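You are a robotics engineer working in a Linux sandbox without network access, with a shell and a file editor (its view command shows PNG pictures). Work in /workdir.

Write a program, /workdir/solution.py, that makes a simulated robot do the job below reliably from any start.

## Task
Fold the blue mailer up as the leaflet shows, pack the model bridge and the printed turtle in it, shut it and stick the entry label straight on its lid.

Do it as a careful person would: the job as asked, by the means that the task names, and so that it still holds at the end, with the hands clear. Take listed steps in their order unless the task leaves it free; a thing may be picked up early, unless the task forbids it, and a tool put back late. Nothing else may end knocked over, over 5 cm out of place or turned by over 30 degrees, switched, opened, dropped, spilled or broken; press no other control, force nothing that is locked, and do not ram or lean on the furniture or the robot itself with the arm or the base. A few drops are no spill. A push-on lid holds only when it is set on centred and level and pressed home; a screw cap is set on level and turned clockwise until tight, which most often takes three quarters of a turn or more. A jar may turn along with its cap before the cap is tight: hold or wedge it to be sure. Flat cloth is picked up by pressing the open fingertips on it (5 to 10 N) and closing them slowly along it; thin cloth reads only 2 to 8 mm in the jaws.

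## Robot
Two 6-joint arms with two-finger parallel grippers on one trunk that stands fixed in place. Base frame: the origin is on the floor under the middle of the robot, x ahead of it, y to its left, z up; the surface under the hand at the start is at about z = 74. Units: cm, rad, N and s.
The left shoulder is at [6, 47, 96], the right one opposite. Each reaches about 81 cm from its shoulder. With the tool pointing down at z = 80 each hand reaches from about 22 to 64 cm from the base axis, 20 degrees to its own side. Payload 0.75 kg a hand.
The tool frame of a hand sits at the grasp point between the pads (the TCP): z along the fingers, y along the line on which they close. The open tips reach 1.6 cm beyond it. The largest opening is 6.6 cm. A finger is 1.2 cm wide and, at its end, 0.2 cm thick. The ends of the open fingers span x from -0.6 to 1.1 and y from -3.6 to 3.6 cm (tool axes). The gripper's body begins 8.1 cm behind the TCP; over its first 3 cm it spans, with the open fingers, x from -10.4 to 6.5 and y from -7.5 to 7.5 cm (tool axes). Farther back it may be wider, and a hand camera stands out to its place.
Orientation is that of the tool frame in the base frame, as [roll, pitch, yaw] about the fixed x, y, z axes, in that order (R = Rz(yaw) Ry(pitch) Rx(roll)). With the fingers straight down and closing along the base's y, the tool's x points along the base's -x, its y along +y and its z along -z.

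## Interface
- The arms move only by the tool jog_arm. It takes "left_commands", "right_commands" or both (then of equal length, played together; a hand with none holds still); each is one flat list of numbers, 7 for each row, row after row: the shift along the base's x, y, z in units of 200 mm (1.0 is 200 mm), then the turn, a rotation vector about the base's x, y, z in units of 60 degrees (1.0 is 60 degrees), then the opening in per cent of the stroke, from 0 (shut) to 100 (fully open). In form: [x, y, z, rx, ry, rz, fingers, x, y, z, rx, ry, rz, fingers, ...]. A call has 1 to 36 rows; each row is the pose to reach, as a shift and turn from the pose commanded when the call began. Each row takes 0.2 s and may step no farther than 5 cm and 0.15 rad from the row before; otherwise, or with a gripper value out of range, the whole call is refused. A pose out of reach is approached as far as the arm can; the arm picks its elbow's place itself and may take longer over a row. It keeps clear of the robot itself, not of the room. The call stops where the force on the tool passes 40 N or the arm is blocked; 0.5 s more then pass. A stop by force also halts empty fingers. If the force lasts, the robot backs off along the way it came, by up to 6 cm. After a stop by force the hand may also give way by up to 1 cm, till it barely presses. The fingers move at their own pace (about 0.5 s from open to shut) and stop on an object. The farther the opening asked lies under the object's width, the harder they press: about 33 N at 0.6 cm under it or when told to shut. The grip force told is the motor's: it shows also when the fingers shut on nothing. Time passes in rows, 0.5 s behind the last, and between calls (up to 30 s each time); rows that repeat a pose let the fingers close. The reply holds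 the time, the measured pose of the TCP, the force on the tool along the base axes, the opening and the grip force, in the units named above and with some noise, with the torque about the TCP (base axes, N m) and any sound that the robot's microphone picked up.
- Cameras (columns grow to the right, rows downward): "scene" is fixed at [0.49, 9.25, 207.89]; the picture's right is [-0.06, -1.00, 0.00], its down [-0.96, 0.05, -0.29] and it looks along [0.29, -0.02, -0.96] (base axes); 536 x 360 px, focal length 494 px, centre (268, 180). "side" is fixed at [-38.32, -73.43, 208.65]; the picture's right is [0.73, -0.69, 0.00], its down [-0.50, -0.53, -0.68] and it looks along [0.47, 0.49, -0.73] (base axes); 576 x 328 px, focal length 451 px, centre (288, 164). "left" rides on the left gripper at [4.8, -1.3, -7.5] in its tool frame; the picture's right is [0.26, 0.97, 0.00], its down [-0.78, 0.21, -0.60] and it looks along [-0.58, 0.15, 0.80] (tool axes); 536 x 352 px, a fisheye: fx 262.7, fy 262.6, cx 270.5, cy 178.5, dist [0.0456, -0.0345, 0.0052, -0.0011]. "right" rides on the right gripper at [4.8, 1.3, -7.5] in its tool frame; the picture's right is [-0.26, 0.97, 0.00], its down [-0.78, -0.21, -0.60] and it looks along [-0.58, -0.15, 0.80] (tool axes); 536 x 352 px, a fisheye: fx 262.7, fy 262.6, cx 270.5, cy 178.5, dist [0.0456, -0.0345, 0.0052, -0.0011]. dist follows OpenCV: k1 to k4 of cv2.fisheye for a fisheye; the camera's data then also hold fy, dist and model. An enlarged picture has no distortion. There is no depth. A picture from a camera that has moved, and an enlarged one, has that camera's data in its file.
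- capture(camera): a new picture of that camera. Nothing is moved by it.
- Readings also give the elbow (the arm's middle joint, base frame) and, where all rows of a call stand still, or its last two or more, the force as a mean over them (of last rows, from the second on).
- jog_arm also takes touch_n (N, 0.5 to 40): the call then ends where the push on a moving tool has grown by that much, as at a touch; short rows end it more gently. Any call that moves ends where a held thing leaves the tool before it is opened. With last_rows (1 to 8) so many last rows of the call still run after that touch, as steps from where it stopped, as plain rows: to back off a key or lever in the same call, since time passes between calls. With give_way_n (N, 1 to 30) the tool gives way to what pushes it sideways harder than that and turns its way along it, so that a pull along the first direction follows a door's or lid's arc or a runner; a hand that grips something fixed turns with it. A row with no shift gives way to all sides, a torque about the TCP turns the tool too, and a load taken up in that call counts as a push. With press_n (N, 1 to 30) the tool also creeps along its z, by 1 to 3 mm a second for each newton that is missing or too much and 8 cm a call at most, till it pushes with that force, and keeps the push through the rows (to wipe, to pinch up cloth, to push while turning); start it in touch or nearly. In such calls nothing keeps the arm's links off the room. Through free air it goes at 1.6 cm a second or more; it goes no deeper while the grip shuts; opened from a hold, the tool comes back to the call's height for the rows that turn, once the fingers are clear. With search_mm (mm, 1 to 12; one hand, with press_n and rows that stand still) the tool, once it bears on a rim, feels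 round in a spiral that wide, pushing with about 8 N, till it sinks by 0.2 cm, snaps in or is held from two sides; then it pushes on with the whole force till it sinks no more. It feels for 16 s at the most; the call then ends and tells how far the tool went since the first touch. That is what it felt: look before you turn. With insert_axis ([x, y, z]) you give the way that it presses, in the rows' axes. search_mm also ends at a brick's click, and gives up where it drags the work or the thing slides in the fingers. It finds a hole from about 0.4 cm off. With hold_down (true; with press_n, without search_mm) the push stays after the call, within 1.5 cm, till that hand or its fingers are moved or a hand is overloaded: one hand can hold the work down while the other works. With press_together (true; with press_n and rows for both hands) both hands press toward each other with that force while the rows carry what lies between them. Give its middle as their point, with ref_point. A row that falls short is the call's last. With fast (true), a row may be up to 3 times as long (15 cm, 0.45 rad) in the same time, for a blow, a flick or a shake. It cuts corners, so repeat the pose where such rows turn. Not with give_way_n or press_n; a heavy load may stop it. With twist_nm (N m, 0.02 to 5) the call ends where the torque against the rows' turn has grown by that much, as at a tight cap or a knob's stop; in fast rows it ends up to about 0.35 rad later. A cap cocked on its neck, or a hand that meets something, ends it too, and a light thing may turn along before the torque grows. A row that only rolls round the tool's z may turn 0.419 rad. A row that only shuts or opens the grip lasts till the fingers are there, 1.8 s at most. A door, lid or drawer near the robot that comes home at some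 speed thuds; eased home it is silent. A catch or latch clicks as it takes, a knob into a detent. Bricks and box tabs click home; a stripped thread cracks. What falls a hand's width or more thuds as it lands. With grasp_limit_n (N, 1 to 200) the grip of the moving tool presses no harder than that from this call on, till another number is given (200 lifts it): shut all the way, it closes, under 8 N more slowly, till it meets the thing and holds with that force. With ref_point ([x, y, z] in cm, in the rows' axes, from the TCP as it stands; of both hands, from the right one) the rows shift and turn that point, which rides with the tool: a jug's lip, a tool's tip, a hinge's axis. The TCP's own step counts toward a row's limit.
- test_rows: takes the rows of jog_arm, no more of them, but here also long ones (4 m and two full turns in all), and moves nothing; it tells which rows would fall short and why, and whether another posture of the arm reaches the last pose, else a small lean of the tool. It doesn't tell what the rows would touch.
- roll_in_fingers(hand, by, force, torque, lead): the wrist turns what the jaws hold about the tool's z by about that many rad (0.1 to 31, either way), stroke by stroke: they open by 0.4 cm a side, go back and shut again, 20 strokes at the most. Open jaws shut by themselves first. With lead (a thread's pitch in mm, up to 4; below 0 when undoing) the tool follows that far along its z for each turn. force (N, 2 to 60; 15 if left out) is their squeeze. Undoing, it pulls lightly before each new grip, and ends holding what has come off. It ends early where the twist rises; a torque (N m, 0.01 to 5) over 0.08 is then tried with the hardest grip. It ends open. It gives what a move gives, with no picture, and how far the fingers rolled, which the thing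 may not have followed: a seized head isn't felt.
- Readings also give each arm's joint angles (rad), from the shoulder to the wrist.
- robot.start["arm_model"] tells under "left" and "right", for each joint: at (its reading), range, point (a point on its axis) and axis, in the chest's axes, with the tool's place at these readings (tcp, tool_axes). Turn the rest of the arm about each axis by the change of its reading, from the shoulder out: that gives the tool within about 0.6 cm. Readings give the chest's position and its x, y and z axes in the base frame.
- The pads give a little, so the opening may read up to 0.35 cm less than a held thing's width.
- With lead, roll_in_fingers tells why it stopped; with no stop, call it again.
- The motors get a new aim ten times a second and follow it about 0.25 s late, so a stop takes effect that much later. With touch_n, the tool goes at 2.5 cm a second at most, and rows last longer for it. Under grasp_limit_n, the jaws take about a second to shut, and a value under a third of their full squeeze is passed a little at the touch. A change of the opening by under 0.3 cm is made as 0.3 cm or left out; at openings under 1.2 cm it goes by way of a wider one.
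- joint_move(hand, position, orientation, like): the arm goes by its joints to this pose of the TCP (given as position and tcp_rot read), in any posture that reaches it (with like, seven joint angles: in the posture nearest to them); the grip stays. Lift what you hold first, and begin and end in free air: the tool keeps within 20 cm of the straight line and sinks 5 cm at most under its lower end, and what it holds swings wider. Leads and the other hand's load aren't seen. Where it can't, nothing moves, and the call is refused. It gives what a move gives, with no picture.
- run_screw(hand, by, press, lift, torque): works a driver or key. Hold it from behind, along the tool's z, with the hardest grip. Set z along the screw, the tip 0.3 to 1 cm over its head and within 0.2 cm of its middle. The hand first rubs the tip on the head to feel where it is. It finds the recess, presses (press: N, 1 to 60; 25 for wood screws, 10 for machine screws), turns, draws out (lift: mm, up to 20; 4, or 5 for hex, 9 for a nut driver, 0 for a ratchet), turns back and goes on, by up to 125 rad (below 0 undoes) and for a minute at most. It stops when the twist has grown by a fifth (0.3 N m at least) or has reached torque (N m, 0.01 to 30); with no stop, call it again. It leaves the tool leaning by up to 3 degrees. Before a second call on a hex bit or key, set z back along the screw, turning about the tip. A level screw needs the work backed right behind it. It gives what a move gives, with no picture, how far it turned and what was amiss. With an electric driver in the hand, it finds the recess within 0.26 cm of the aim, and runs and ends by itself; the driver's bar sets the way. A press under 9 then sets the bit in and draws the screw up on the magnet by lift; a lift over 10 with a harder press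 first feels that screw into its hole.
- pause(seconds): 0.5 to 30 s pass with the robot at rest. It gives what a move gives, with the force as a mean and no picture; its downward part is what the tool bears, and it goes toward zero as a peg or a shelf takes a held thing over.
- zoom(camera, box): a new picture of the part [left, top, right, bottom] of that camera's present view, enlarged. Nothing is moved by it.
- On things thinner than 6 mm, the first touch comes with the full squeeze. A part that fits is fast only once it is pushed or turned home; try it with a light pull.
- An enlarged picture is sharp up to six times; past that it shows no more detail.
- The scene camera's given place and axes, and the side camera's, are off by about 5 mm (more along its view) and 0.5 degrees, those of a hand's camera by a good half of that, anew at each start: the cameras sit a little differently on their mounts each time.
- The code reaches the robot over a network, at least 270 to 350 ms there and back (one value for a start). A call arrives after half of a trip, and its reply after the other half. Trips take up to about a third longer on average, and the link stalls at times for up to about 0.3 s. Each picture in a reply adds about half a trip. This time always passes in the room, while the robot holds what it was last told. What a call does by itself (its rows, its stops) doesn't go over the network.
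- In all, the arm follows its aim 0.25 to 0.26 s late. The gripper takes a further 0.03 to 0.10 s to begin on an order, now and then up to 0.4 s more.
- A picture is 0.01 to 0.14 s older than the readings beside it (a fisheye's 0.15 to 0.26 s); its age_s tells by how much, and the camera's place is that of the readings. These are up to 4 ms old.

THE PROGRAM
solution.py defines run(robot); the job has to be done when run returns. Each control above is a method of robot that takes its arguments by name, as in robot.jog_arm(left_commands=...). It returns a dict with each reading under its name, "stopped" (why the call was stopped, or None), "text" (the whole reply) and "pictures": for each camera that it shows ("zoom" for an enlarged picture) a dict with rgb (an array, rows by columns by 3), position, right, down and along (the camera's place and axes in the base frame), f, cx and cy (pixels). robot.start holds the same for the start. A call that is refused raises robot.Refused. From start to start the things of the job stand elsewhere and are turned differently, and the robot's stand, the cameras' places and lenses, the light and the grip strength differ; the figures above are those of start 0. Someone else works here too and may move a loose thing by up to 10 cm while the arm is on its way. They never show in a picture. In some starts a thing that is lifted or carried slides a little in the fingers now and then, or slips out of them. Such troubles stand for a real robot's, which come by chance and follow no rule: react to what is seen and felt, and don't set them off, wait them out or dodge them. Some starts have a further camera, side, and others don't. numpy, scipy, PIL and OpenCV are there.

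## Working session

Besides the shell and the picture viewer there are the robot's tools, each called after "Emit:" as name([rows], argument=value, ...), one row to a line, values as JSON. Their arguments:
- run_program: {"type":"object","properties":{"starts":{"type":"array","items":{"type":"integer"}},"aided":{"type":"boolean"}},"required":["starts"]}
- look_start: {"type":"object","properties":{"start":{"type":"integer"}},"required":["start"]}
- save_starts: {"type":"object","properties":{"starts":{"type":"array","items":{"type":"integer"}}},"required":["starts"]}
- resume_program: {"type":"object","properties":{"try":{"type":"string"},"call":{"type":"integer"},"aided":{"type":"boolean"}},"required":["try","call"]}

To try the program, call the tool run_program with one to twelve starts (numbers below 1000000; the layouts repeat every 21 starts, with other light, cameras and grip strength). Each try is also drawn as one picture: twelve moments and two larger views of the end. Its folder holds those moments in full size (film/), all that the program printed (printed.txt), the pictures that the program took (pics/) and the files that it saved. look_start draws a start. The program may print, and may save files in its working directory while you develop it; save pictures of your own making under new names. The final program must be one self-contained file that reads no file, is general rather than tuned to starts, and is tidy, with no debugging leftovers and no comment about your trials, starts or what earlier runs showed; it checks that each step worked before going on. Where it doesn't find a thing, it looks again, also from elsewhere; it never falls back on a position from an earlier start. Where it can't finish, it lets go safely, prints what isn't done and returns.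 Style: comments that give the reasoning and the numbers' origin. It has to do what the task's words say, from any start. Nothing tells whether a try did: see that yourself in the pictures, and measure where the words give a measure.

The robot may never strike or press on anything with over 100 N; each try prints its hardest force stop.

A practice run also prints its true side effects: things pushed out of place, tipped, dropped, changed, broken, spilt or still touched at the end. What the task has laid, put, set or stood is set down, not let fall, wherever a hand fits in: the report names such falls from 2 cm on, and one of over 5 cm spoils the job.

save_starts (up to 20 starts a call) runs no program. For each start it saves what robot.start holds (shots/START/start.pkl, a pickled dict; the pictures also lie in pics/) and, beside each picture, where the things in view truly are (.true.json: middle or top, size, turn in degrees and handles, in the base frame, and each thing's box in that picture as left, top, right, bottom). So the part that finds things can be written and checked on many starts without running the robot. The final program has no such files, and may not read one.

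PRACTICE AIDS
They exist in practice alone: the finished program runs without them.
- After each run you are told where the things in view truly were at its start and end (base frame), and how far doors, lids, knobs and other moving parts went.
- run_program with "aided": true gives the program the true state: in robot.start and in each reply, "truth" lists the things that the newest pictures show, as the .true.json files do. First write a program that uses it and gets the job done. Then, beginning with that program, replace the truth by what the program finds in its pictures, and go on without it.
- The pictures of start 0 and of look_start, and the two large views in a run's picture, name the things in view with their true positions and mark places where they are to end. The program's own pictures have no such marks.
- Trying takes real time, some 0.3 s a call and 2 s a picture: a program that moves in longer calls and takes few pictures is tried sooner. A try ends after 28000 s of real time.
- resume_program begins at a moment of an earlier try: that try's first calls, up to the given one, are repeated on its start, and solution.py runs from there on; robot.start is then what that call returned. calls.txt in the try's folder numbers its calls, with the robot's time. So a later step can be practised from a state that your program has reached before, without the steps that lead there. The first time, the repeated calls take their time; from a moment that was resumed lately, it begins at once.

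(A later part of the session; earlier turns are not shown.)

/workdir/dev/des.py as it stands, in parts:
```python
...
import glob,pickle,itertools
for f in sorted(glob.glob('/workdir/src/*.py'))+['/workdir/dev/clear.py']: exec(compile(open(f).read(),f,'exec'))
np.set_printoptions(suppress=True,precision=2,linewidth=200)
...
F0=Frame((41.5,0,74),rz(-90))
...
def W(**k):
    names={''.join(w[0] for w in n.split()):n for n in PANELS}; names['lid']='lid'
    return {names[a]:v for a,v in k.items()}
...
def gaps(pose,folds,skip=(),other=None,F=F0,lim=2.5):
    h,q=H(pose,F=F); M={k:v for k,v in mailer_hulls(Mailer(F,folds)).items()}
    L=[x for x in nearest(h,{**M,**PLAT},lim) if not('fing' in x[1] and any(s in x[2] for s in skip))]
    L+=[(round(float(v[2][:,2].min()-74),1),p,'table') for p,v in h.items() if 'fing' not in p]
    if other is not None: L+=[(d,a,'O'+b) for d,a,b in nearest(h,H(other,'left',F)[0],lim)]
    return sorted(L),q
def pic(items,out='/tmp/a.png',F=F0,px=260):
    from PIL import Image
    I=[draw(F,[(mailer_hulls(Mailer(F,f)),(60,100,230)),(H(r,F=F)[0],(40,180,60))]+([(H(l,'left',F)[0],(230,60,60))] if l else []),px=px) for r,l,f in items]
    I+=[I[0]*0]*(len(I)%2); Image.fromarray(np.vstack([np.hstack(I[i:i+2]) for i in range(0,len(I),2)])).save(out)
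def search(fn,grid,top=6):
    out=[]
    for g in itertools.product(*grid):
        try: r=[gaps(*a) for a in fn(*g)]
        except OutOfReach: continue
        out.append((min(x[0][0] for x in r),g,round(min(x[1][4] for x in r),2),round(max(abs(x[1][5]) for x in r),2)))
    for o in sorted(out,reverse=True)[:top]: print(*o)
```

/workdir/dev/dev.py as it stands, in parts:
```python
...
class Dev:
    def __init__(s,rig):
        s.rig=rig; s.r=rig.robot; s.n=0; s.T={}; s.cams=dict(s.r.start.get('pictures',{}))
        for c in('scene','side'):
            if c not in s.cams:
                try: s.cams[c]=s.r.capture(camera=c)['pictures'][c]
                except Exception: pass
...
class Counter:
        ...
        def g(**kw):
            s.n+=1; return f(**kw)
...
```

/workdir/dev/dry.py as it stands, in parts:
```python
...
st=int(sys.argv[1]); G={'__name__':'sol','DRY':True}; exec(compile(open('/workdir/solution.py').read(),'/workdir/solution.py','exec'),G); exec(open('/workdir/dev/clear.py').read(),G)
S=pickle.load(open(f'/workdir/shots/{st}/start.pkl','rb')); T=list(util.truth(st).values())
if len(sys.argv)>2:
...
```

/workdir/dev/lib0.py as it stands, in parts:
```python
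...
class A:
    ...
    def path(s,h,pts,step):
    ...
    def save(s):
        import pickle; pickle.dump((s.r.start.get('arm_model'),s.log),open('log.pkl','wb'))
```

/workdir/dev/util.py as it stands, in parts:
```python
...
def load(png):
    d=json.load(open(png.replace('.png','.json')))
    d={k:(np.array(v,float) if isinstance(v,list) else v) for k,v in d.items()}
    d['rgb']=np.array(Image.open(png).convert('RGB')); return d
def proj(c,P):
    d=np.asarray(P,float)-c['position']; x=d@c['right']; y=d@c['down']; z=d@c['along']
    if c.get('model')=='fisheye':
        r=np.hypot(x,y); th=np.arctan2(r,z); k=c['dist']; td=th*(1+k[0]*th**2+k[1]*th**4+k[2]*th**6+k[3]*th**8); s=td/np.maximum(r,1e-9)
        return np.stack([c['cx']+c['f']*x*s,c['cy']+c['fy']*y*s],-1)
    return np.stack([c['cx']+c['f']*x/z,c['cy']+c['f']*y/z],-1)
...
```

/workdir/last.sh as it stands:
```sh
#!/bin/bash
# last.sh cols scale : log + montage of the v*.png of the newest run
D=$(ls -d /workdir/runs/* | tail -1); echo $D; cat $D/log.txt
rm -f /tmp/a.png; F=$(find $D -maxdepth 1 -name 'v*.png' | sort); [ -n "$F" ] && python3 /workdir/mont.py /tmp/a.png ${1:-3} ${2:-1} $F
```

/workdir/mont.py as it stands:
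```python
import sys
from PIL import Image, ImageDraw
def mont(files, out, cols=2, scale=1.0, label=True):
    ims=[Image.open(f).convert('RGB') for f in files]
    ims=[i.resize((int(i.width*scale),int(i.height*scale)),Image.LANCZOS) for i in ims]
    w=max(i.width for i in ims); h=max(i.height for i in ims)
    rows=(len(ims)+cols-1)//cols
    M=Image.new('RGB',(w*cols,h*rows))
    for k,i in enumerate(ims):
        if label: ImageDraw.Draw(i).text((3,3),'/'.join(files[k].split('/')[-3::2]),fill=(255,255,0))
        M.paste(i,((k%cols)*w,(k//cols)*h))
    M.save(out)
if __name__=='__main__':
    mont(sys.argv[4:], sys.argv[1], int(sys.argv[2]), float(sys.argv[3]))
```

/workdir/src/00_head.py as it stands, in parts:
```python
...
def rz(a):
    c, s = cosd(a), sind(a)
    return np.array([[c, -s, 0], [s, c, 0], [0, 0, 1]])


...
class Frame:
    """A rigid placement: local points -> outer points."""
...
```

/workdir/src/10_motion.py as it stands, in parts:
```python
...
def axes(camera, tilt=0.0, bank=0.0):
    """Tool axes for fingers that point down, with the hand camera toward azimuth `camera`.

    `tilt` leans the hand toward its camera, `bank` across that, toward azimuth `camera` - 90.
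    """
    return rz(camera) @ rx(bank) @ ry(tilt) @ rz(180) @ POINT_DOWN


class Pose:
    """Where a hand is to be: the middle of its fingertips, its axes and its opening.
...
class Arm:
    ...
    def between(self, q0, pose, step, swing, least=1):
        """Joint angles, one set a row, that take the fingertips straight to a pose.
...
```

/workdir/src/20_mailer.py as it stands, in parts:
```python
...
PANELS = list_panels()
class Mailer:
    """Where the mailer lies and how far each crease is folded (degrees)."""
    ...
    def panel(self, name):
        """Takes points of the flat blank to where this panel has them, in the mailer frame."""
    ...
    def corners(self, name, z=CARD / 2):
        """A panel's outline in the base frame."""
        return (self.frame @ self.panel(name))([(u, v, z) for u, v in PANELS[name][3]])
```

Emit:
resume_program(try="043_start12", call=163, aided=true)

```text
start 12: the program ran to its end; ended at 323 s after 30 calls; force stops 0; side effects: cp box is still touched; picture: runs/044_start12/film.png
truly, at the start (base frame, cm): blue mailer middle [38.9, 7.0, 74.1], turned -106.0 degrees; model bridge middle [53.2, 34.7, 74.9], turned 105.0 degrees; blue mailer inside top [39.3, 6.9, 74.3], turned -106.0 degrees; printed turtle middle [43.7, 44.1, 74.8], turned 39.0 degrees; entry label middle [61.0, -20.6, 81.5], turned -99.0 degrees; blue mailer left inner wall middle [43.9, 24.3, 74.1], turned to -0.0 degrees (shut 90.0, open 0.0); blue mailer left wall top middle [43.1, 21.3, 74.1], turned to -0.0 degrees (shut 90.0, open 0.0); blue mailer left front ear middle [34.8, 19.1, 74.1], turned to -0.0 degrees (shut 90.0, open 0.0); blue mailer right front ear middle [28.9, -1.0, 74.1], turned to -0.0 degrees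 (shut 90.0, open 0.0); blue mailer left outer wall middle [42.2, 18.2, 74.1], turned to -0.0 degrees (shut 90.0, open 0.0); blue mailer right outer wall middle [35.6, -4.2, 74.1], turned to -0.0 degrees (shut 90.0, open 0.0); blue mailer right wall top middle [34.7, -7.3, 74.1], turned to -0.0 degrees (shut 90.0, open 0.0); blue mailer right inner wall middle [33.9, -10.3, 74.1], turned to -0.0 degrees (shut 90.0, open 0.0); blue mailer front wall middle [31.7, 9.1, 74.1], turned to 0.0 degrees (shut 90.0, open 0.0); blue mailer right back ear middle [43.0, -5.1, 74.1], turned to 0.0 degrees (shut 90.0, open 0.0); blue mailer left back ear middle [48.9, 15.0, 74.1], turned to 0.0 degrees (shut 90.0, open 0.0)
truly, at the end (base frame, cm): blue mailer middle [41.9, 0.2, 74.1], turned -92.0 degrees; model bridge middle [53.2, 34.7, 74.9], turned 105.0 degrees; blue mailer inside top [42.3, 0.2, 74.3], turned -92.0 degrees; printed turtle middle [43.7, 44.1, 74.8], turned 39.0 degrees; entry label middle [61.0, -20.6, 81.5], turned -99.0 degrees; blue mailer right inner wall middle [41.6, -9.6, 80.2], turned to 74.4 degrees (shut 90.0, open 0.0); blue mailer left outer wall middle [42.2, 11.9, 74.2], turned to 0.0 degrees (shut 90.0, open 0.0); blue mailer front wall middle [36.8, 0.4, 76.9], turned to 80.5 degrees (shut 90.0, open 0.0); blue mailer left front ear middle [36.5, 10.8, 76.7], turned to -18.8 degrees (shut 90.0, open 0.0); blue mailer back wall middle [47.6, 0.0, 76.8], turned to 68.6 degrees (shut 90.0, open 0.0); blue mailer left back ear middle [48.4, 10.4, 76.4], turned to -17.5 degrees (shut 90.0, open 0.0); blue mailer right wall top middle [41.5, -12.2, 79.0], turned to 35.1 degrees (shut 90.0, open 0.0); blue mailer left wall top middle [42.3, 15.1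, 74.2], turned to -0.0 degrees (shut 90.0, open 0.0); blue mailer right front ear middle [38.5, -8.3, 77.1], turned to 86.5 degrees (shut 90.0, open 0.0); blue mailer right back ear middle [45.4, -8.5, 77.4], turned to 86.8 degrees (shut 90.0, open 0.0); blue mailer right outer wall middle [41.5, -10.4, 76.4], turned to 51.8 degrees (shut 90.0, open 0.0)
truly, parts that move: blue mailer left inner wall turns from 90 (shut) to 0 (open) degrees: -0 at the start, -0 to -0 on the way, 0 at the end; blue mailer left wall top turns from 90 (shut) to 0 (open) degrees: -0 at the start, -0 to -0 on the way, -0 at the end; blue mailer left front ear turns from 90 (shut) to 0 (open) degrees: -0 at the start, -18.8 to -0 on the way, -18.8 at the end; blue mailer right front ear turns from 90 (shut) to 0 (open) degrees: -0 at the start, -0 to 92.5 on the way, 86.5 at the end; blue mailer left outer wall turns from 90 (shut) to 0 (open) degrees: -0 at the start, -0 to -0 on the way, 0 at the end; blue mailer right outer wall turns from 90 (shut) to 0 (open) degrees: -0 at the start, -0 to 90.8 on the way, 51.8 at the end; blue mailer right wall top turns from 90 (shut) to 0 (open) degrees: -0 at the start, -0 to 61.9 on the way, 35.1 at the end; blue mailer right inner wall turns from 90 (shut) to 0 (open) degrees: -0 at the start, -0 to 136.8 on the way, 74.4 at the end
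```

```bash
cd /workdir && ./last.sh 3 1
```

```text
/workdir/runs/044_start12
  T  [41.9, 0.4, 74.1] -92.0 tilt 0 bw=68 fw=81 lbe=-18 lfe=-19 rbe=90 rfe=90 riw=122 row=90 rwt=52
r [8.5 0.  3.2] err [-0.29 -0.11  0.15] F [-1 -1 -4] g1.6
  Z  [41.9, 0.3, 74.1] -92.0 0 bw=68 fw=81 lbe=-18 lfe=-19 rbe=90 rfe=90 riw=125 row=90 rwt=40
r [8.5 0.  3.2] err [0.02 0.01 0.09] F [-2  2  0] g0.9
  Z squeezed [41.9, 0.4, 74.1] -91.0 0 bw=69 fw=81 lbe=-18 lfe=-19 rbe=90 rfe=90 riw=123 row=90 rwt=55
r [8.5 0.  3. ] err [-0.04  0.05  0.32] F [ 1 -2 17] g0.8
  Z 12 [42.0, 0.4, 74.1] -91.0 0 bw=69 fw=81 lbe=-18 lfe=-19 rbe=90 rfe=90 riw=120 row=90 rwt=59
r [8.5 0.  3. ] err [0.04 0.11 0.17] F [ 5 -5 23] g0.8
  Z 24 [42.0, 0.4, 74.1] -91.0 0 bw=69 fw=81 lbe=-18 lfe=-19 rbe=90 rfe=90 riw=119 row=90 rwt=60
r [8.5 0.  3. ] err [0.01 0.09 0.01] F [ 0  1 28] g0.8
  Z 34 [42.0, 0.4, 74.1] -91.0 0 bw=69 fw=81 lbe=-18 lfe=-19 rbe=90 rfe=90 riw=119 row=90 rwt=61
r [8.5 0.  2.8] err [0.06 0.05 0.17] F [ 6 -4 25] g0.9
  Z 8 [42.0, 0.4, 74.1] -91.0 0 bw=69 fw=81 lbe=-18 lfe=-19 rbe=90 rfe=90 riw=118 row=90 rwt=62
r [ 8.5 -0.   2.8] err [0.07 0.07 0.03] F [-10   9  12] g0.8
  Z 0 [42.0, 0.4, 74.1] -91.0 0 bw=69 fw=81 lbe=-18 lfe=-19 rbe=90 rfe=90 riw=118 row=90 rwt=61
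r [ 8.5 -0.   2.8] err [-0.05  0.03 -0.  ] F [-12  10  11] g1.0
  Z -8 [42.0, 0.4, 74.1] -91.0 0 bw=69 fw=81 lbe=-18 lfe=-19 rbe=90 rfe=90 riw=118 row=90 rwt=61
r [ 8.5 -0.   2.8] err [ 0.06  0.04 -0.13] F [ 3 -2 23] g0.8
  Z 0 [42.0, 0.4, 74.1] -91.0 0 bw=69 fw=81 lbe=-18 lfe=-19 rbe=90 rfe=90 riw=118 row=90 rwt=62
r [8.5 0.  2.8] err [ 0.11  0.08 -0.17] F [ 5 -3 21] g1.0
  Z 10 [42.0, 0.4, 74.1] -91.0 0 bw=69 fw=81 lbe=-18 lfe=-19 rbe=90 rfe=90 riw=118 row=90 rwt=62
r [ 8.5 -0.   2.8] err [-0.25 -0.15  0.06] F [-9  7 -3] g4.0
  Z open [41.9, 0.2, 74.1] -92.0 0 bw=69 fw=81 lbe=-18 lfe=-19 rbe=88 rfe=89 riw=104 rlw=9 row=88 rwt=45
r [ 8.5  0.  11. ] err [0.06 0.   0.09] F [-1  2 -4] g4.0
  Z away [41.9, 0.2, 74.1] -92.0 0 bw=69 fw=80 lbe=-18 lfe=-19 rbe=87 rfe=86 riw=74 rlw=9 row=52 rwt=35
  T  [41.9, 0.2, 74.1] -92.0 tilt 0 bw=69 fw=80 lbe=-18 lfe=-19 rbe=87 rfe=86 riw=74 rlw=9 row=52 rwt=35
== mark wall 193
```

```bash
cd /workdir
cat dev/e_back.py dev/e_overfold.py; sed -n '/^def run/,$p' runs/031*/solution.py 2>/dev/null | head -30; ls runs/031*
```

```text
def run(robot):
    robot=Counter(robot); rig=restore(robot); d=Dev(rig); F=d.truth()
    at=lambda h: rig[h].target.placed(F.inv())
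    d.go(F,left=at('left').shifted((-4,-2,2)),quiet=True)
    d.go(F,right=[at('right').raised(1),at('right').shifted((16,3,8))],step=2,quiet=True)
    def wing(a,lid=0,w=25,gap=0,u=8.8,tip=0,force=(0,0,0)):
        T=Frame((0,-HALF_V,0),rx(tip))@Frame((0,HALF_V,0))@Mailer(Frame(),W(bw=a,lid=lid,rlw=w)).panel('right lid wing')
        return Pose(T((u,15.5,.14)),T.R@axes(-90,0,-90),gap,force=force)
    P=lambda z: Pose((3,-8.5,z),axes(0,20))
    d.go(F,left=mir(P(5)),right=wing(0,gap=6.6,u=15,tip=16),swing=True,step=2,free=True,rest=1)
    d.go(F,left=mir([P(.5),P(.5).pushing((0,0,-12))]),step=.4); far(d,F,'tipped'); log(d.T.get('blue mailer right lid wing'))
    d.go(F,right=wing(0,gap=6.6,tip=16)); d.look(F((4,8,4)),40,('side','right'))
    d.go(F,right=wing(0,tip=16),rest=3); far(d,F,'gripped')
    Hd=Pose((4,0,.5),axes(0,14,28))
    d.go(F,left=mir([P(6),Hd.raised(4)]),right=wing(28),step=1.5)
    d.go(F,left=mir([Hd,Hd.pushing((0,0,-25))]),step=.7); far(d,F,'held')
    mark('held',robot,rig)
    wa=lambda a: np.interp(a,[30,150],[25,-25])
    for a in (58,88):
        d.go(F,right=[wing(x,0,wa(x)) for x in (a-20,a-10,a)]); far(d,F); show(rig,F,W(bw=a,rlw=wa(a),fw=21))
    for l in (-30,-60,-85):
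        d.go(F,right=[wing(88,x,wa(88+x),force=(0,-4,0)) for x in (l+20,l+10,l)]); far(d,F); show(rig,F,W(bw=88,lid=l,rlw=wa(88+l),fw=21))
    d.look(F((4,8,4)),40,('side','right'))
    d.go(F,right=[wing(88,x,wa(88+x)) for x in (-70,-55,-40)]); far(d,F)
    mark('z',robot,rig)
    Hs=Pose((14,0,.7),axes(0,38),6.6)
    d.go(F,right=wing(88,-40,wa(48),force=(0,0,-10)))
    d.go(F,left=mir([Hd.raised(2),Hs.raised(2),Hs,Hs.pushing((0,0,-25))]),step=1.5); far(d,F)
    for a in (110,130,150):
        d.go(F,right=[wing(x,min(-20,112-x),5,force=(0,-2,-8)) for x in (a-10,a)]); far(d,F,at=(0,0,5)); show(rig,F,W(bw=a,lid=min(-20,112-a),rlw=5,fw=21))
    d.go(F,right=[wing(x,-35,wa(x-35)) for x in (140,125,110,95,86)]+[wing(86,-35,wa(51),4)],rest=3)
    d.go(F,right=wing(86,-35,wa(51),4,u=15)); far(d,F,'released');  d.look(F((4,8,4)),40,('side',))
    mark('back',robot,rig)
def lean(inward,back,side):
    """closing axis along `inward` (azimuth), fingers leaning `back` toward inward and `side` to the left of it"""
    return rz(inward)@ry(-back)@rx(side)@POINT_DOWN
def run(robot):
    robot=Counter(robot); rig=restore(robot); d=Dev(rig); F=d.truth()
    R=lean(90,9,0)@rz(90)
    L=lambda v,z,g=3.5,R=R: Pose((-5,v,z),R,g,-np.sign(R[1,1]))
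    arc=lambda a,r=5.7,**k: L(-4.65-r*cosd(a),.1+r*sind(a),**k)
    for N,step,up in((10,.5,2.5),(10,1,2.5),(8,.5,2),(14,.5,2)):
        d.go(F,left=L(-11,1.5),step=1,free=True,rest=1,quiet=True)
        d.go(F,left=[L(-11,0.1),L(-10.35,0.1),arc(0).pushing((0,N,-4))],step=.4)
        d.go(F,left=[arc(a).pushing(rx(-a)@(0,N,up)) for a in range(5,36,5)],step=step); d.truth()
        d.go(F,left=[arc(35),arc(35,7),L(-11.5,2)],step=.5,quiet=True); F=d.truth('released')
        if d.ang('front wall')>9: break
    if d.ang('front wall')<5: return
    H2=lambda z: Pose((17,0,z),aim(170,15,0),6.6)
    d.go(F,right=[Pose((-3,4,3),aim(180,40,0),4),H2(3)],step=2,quiet=True); d.go(F,right=[H2(.5),H2(.5).pushing((0,0,-20))],step=.5); F=d.truth()
    mark('lifted',robot,rig)
    R2=lean(90,15,-12)@rz(90)
    d.go(F,left=[arc(3,6.5,g=0,R=R2),arc(8,5.4,g=0,R=R2)],step=.5); d.truth()
    for a in (30,60,90,110,130,140,150,160,170,178):
        d.go(F,left=[arc(a-9,4.5,g=0,R=R2),arc(a,4.5,g=0,R=R2)],step=.6); d.truth()
        if a in(90,130,178):
            d.look(F((-2,-2,1)),30,('left','side'))
            d.go(F,left=[arc(b,4.5,g=0,R=R2) for b in list(range(a,20,-20))+[20]],quiet=True); d.truth('released')
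            if a<170: d.go(F,left=[arc(b,4.5,g=0,R=R2) for b in range(30,a,20)],quiet=True)
    d.look(F((-2,-2,1)),30,('left','side'))
    mark('front',robot,rig)
def run(robot):
    robot=Counter(robot); rig=restore(robot); d=Dev(rig); F=d.truth()
    R=lean(90,9,0)@rz(90); L=lambda v,z,g=3.5: Pose((-5.5,v,z),R,g,-np.sign(R[1,1]))
    arc=lambda a,r=5.7,**k: L(-4.65-r*cosd(a),.1+r*sind(a),**k)
    H=Pose((-2.5,1.5,.7),aim(180,41,0),1.5)
    d.go(F,right=[Pose((-3,4,3),aim(180,40,0),4),H.raised(2),H,H.pushing((0,0,-25))],step=.7)
    for N in (24,24,20,16):
        d.go(F,left=L(-11,1.5),step=1,free=True,rest=1,quiet=True)
        d.go(F,left=[L(-11,0.1),L(-10.35,0.1).pushing((0,2,-3))],step=.4,quiet=True)
        d.go(F,left=arc(0).pushing((0,N,-4)),right=H.pushing((0,-N*.7,-27)))
        d.go(F,left=[arc(a).pushing(rx(-a)@(0,np.interp(a,[20,36],[N,14]),min(.45*a,6))) for a in range(4,37,4)],step=.5); d.truth()
        if d.ang('front wall')>9: break
        d.go(F,left=[arc(36,7),L(-11.5,2)],right=H.pushing((0,0,-25)),step=.5,quiet=True); F=d.truth('released')
    d.go(F,left=[arc(a).pushing(rx(-a)@(0,np.interp(a,[36,60],[14,4]),7)) for a in range(40,61,4)],right=H.pushing((0,-8,-27)),step=.5); d.truth()
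    if d.ang('front wall')<9: return
    mark('up',robot,rig)
    for a in (70,80,90,100,110,120,130,140,150,160,170,178):
        if a==80: R=lean(90,9,-20)@rz(90)
        if a==140: d.go(F,right=[H,H.backed(12)])
        d.go(F,left=arc(a-3,4.9).pushing(rx(-a)@(0,0,8)),step=.5); d.truth()
        if a in(90,130,178): d.look(F((-2,-2,1)),30,('left','side'))
    d.go(F,left=[arc(b,4.9) for b in list(range(170,30,-10))],quiet=True); d.truth('released')
calls.txt
film
film.png
log.txt
pics
printed.txt
solution.py
state_up.pkl
v00_left.png
v01_side.png
v02_left.png
v03_side.png
v04_left.png
v05_side.png
```

```bash
cd /workdir && cat dev/util.py && cat > /tmp/lay.py <<'E'
import sys; sys.path.insert(0,'/workdir/dev')
from des import *
import util
from PIL import Image
ims=[]
for st in range(20):
    S=pickle.load(open(f'/workdir/shots/{st}/start.pkl','rb')); c=S['pictures']['scene']
    k=3.2; xs=np.arange(88,10,-1/k); ys=np.arange(55,-55,-1/k); X,Y=np.meshgrid(xs,ys,indexing='ij')
    d=np.stack([X,Y,0*X+74],-1)-c['position']; z=d@c['along']
    im=cv2.remap(c['rgb'],(c['cx']+c['f']*(d@c['right'])/z).astype('f'),(c['cy']+c['f']*(d@c['down'])/z).astype('f'),cv2.INTER_LINEAR)
    M=Mailer(F0)
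    for n in PANELS:
        P=M.corners(n); cv2.polylines(im,[np.c_[(55-P[:,1])*k,(88-P[:,0])*k].astype(np.int32)],True,(255,0,255),1)
    cv2.putText(im,str(st),(3,20),0,.7,(255,255,0),2); ims.append(im)
Image.fromarray(np.vstack([np.hstack(ims[i:i+5]) for i in range(0,20,5)])).save('/tmp/a.png')
E
python3 /tmp/lay.py
```

```text
import json, numpy as np, cv2, glob, pickle
from PIL import Image
def load(png):
    d=json.load(open(png.replace('.png','.json')))
    d={k:(np.array(v,float) if isinstance(v,list) else v) for k,v in d.items()}
    d['rgb']=np.array(Image.open(png).convert('RGB')); return d
def proj(c,P):
    d=np.asarray(P,float)-c['position']; x=d@c['right']; y=d@c['down']; z=d@c['along']
    if c.get('model')=='fisheye':
        r=np.hypot(x,y); th=np.arctan2(r,z); k=c['dist']; td=th*(1+k[0]*th**2+k[1]*th**4+k[2]*th**6+k[3]*th**8); s=td/np.maximum(r,1e-9)
        return np.stack([c['cx']+c['f']*x*s,c['cy']+c['fy']*y*s],-1)
    return np.stack([c['cx']+c['f']*x/z,c['cy']+c['f']*y/z],-1)
def truth(s):
    T={}
    for f in glob.glob(f'/workdir/shots/{s}/pics/*.true.json'):
        d=json.load(open(f))
        if isinstance(d,dict): d=d.get('things',d)
        for t in d: T[t['name']]=t
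    return T
```

View /tmp/a.png

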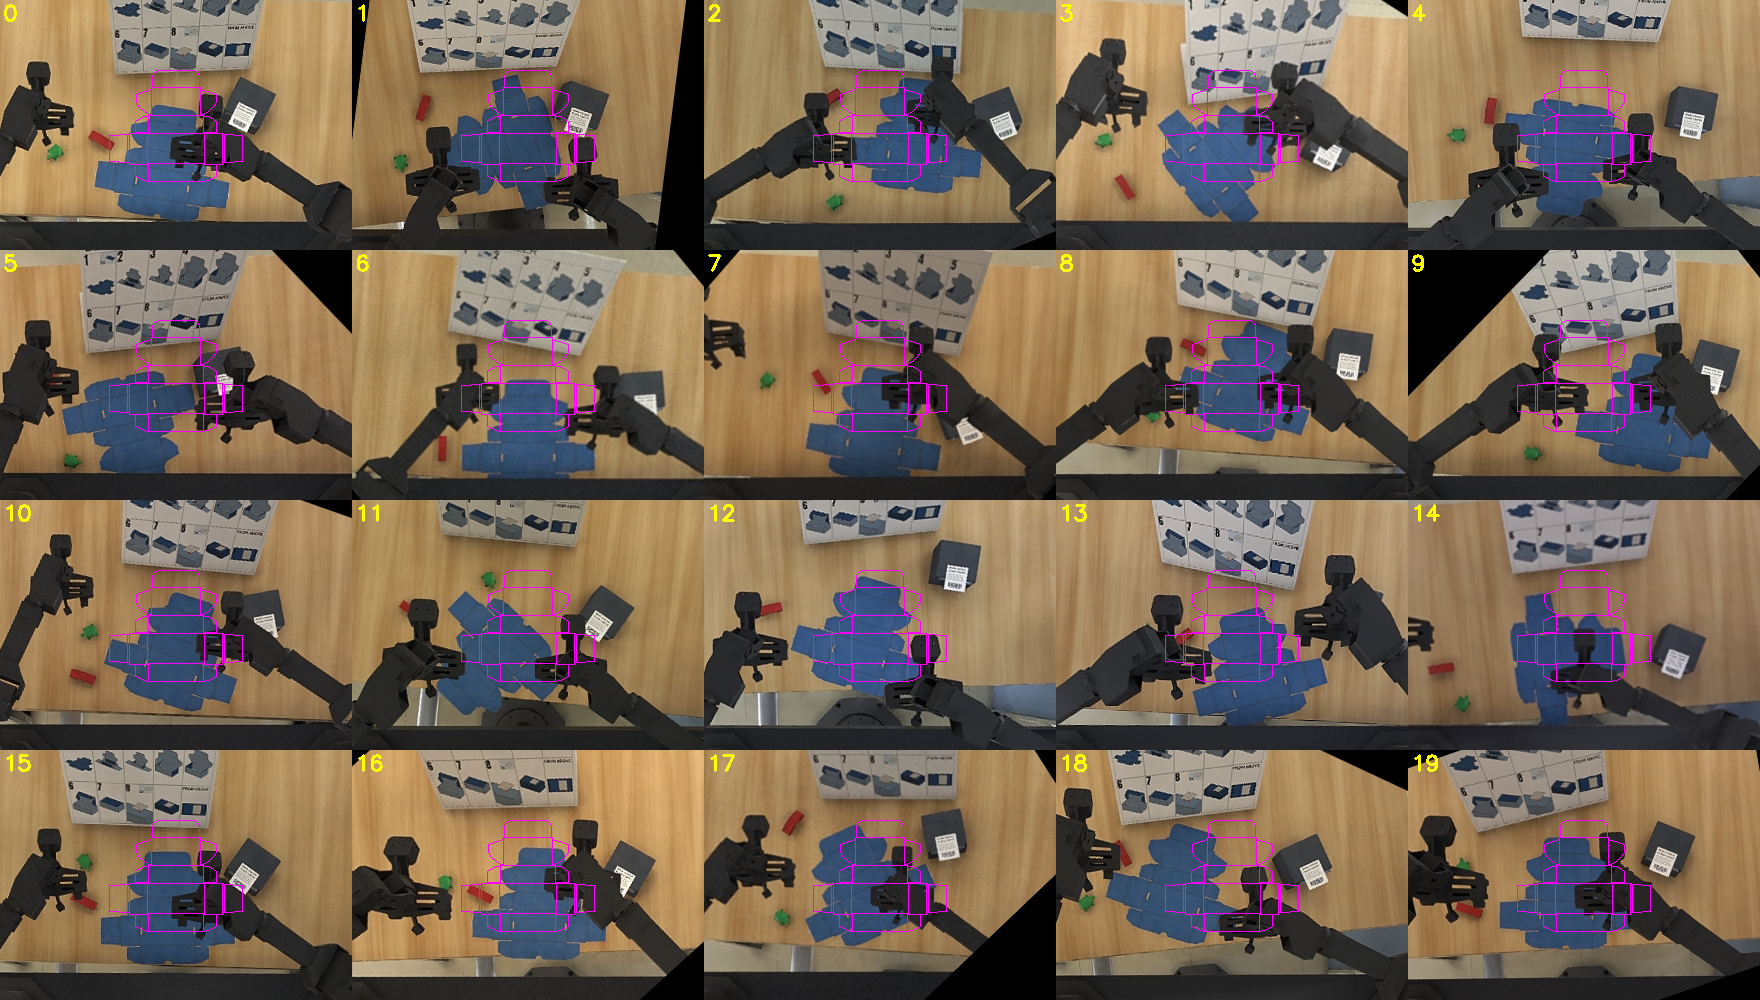

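```bash
cd /workdir && cp /tmp/lay.py dev/lay.py
cat > /tmp/s.py <<'E'
import sys; sys.path.insert(0,'/workdir/dev')
from des import *
def wing(f,skew,u=8.9,v=15.1):
    T=Mailer(Frame(),f).panel('right lid wing'); return Pose(T((u,v,.14)),T.R@axes(-90,skew,-90))
for skew in (-15,-25,-35):
  for F in (Frame((30,-9,74),rz(-90)),Frame((35,0,74),rz(-90))):
    o=[]
    for bw,lid,w in ((0,0,50),(40,0,35),(80,0,10),(80,-45,30),(80,-90,40),(110,-45,15),(140,-65,10),(165,-95,10)):
        f=W(bw=bw,lid=lid,rlw=w)
        try: g,q=gaps(wing(f,skew),f,skip=('wing','lid'),F=F); o.append('%.1f/%.2f/%.1f/%.1f'%(g[0][0],q[4],q[3],q[5]))
        except OutOfReach as e: o.append('X')
    print(skew,F.p[:2],*o)
Fs=(Frame((30,-9,74),rz(-90)),Frame((35,0,74),rz(-90)))
def fn(cam,t,b,u):
    h=Pose((u,-2.6,.5),axes(cam,t,b))
    L=[]
    for F in Fs:
        Fm=Frame(F.p*[1,-1,1],F.R)
        for bw,lid in ((140,-65),(165,-95)):
            L.append((h,W(bw=bw,lid=lid,fw=28),('floor',),wing(W(bw=bw,lid=lid,rlw=10),-25),Fm))
    return L
search(fn,[(-45,-20,0,20,45),(0,10,20,30),(0,10,20),(0,2)],8)
E
python3 /tmp/s.py
```

```text
-15 [30. -9.] 1.9/1.06/0.9/-0.3 1.9/0.76/1.6/-1.5 1.9/1.17/1.9/-2.7 1.9/0.88/1.6/-1.5 1.9/1.22/1.0/-0.4 1.9/1.11/1.9/-2.4 1.9/1.21/2.0/-2.7 1.9/1.23/2.0/-2.7
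-15 [35.  0.] 1.9/1.18/0.8/0.0 1.9/0.66/1.5/-1.2 1.9/1.02/2.0/-2.5 1.9/0.78/1.5/-1.2 1.9/1.25/1.0/-0.1 1.9/0.96/2.0/-2.2 1.9/1.06/2.1/-2.5 1.9/1.09/2.1/-2.5
-25 [30. -9.] 1.5/1.30/0.8/-0.2 1.7/0.81/1.3/-1.2 1.7/0.98/1.7/-2.5 1.7/0.93/1.3/-1.2 1.7/1.43/1.0/-0.3 1.7/0.95/1.7/-2.1 1.7/1.00/1.8/-2.5 1.7/1.03/1.8/-2.5
-25 [35.  0.] X 1.7/0.78/1.2/-0.9 1.7/0.85/1.8/-2.2 1.7/0.90/1.2/-0.9 1.7/1.50/1.0/-0.0 1.7/0.84/1.7/-1.9 1.7/0.87/1.9/-2.3 1.7/0.91/1.9/-2.3
-35 [30. -9.] 0.5/1.55/0.8/-0.1 1.7/0.94/1.0/-0.9 1.7/0.82/1.5/-2.2 1.7/1.05/1.0/-1.0 1.7/1.63/0.9/-0.2 1.7/0.86/1.4/-1.8 1.7/0.83/1.6/-2.3 1.7/0.87/1.6/-2.2
-35 [35.  0.] X 1.7/0.98/0.9/-0.6 1.7/0.74/1.5/-1.9 1.7/1.07/1.0/-0.7 X 1.7/0.80/1.4/-1.6 1.7/0.74/1.6/-2.0 1.7/0.78/1.6/-2.0
(0.2, 'rail', 'platform') (0, 0, 20, 2) 0.82 0.11
(0.2, 'rail', 'platform') (0, 0, 20, 0) 0.88 0.12
(0.1, 'rail', 'platform') (45, 0, 20, 2) 0.48 1.09
(0.1, 'rail', 'platform') (45, 0, 20, 0) 0.53 1.08
(0.1, 'rail', 'platform') (20, 0, 20, 2) 0.64 0.46
(0.1, 'rail', 'platform') (20, 0, 20, 0) 0.7 0.48
(0.0, 'rail', 'lid') (-20, 0, 20, 2) 1.02 0.19
(-0.1, 'rail', 'lid') (20, 10, 20, 2) 0.41 0.66
```

```bash
cd /workdir && sed -i 's/for skew in (-15,-25,-35)/for skew in (-10,-20)/; s/(140,-65/(140,-82/g; s/(165,-95/(165,-110/g; s/(110,-45,15)/(110,-55,15)/; s/(0,10,20,30),(0,10,20),(0,2)/(0,10,20),(5,10,14),(0,)/; s/rlw=10),-25/rlw=10),-15/' /tmp/s.py && python3 /tmp/s.py
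```

```text
-10 [30. -9.] 2.0/0.94/0.9/-0.4 2.0/0.77/1.8/-1.7 2.0/1.27/1.9/-2.7 2.0/0.88/1.8/-1.6 2.0/1.12/1.1/-0.4 2.0/1.18/1.9/-2.3 2.0/1.28/1.9/-2.4 1.6/1.30/1.9/-2.4
-10 [35.  0.] 2.0/1.03/0.8/-0.0 2.0/0.64/1.8/-1.5 2.0/1.12/2.1/-2.6 2.0/0.75/1.7/-1.4 2.0/1.14/1.1/-0.2 2.0/1.03/2.0/-2.1 2.0/1.14/2.0/-2.2 1.6/1.17/2.0/-2.2
-20 [30. -9.] 1.7/1.18/0.8/-0.3 1.7/0.77/1.4/-1.4 1.7/1.07/1.8/-2.6 1.7/0.90/1.4/-1.3 1.7/1.32/1.0/-0.3 1.7/1.05/1.7/-2.0 1.7/1.12/1.7/-2.2 1.7/1.14/1.7/-2.3
-20 [35.  0.] X 1.7/0.71/1.3/-1.0 1.7/0.93/1.9/-2.4 1.7/0.83/1.4/-1.1 1.7/1.37/1.0/-0.1 1.7/0.93/1.7/-1.8 1.7/1.01/1.8/-2.0 1.7/1.03/1.8/-2.0
(0.9, 'fing-1', 'lid') (0, 0, 14, 0) 0.93 0.26
(0.9, 'fing-1', 'lid') (0, 0, 10, 0) 0.97 0.34
(0.8, 'fing-1', 'lid') (-20, 20, 5, 0) 0.49 0.11
(0.7, 'fing-1', 'lid') (20, 0, 14, 0) 0.8 0.63
(0.7, 'fing-1', 'lid') (20, 0, 10, 0) 0.88 0.72
(0.7, 'fing-1', 'lid') (-20, 10, 10, 0) 0.77 0.13
(0.6, 'rail', 'platform') (0, 10, 14, 0) 0.65 0.31
(0.6, 'rail', 'platform') (-20, 10, 14, 0) 0.77 0.18
```

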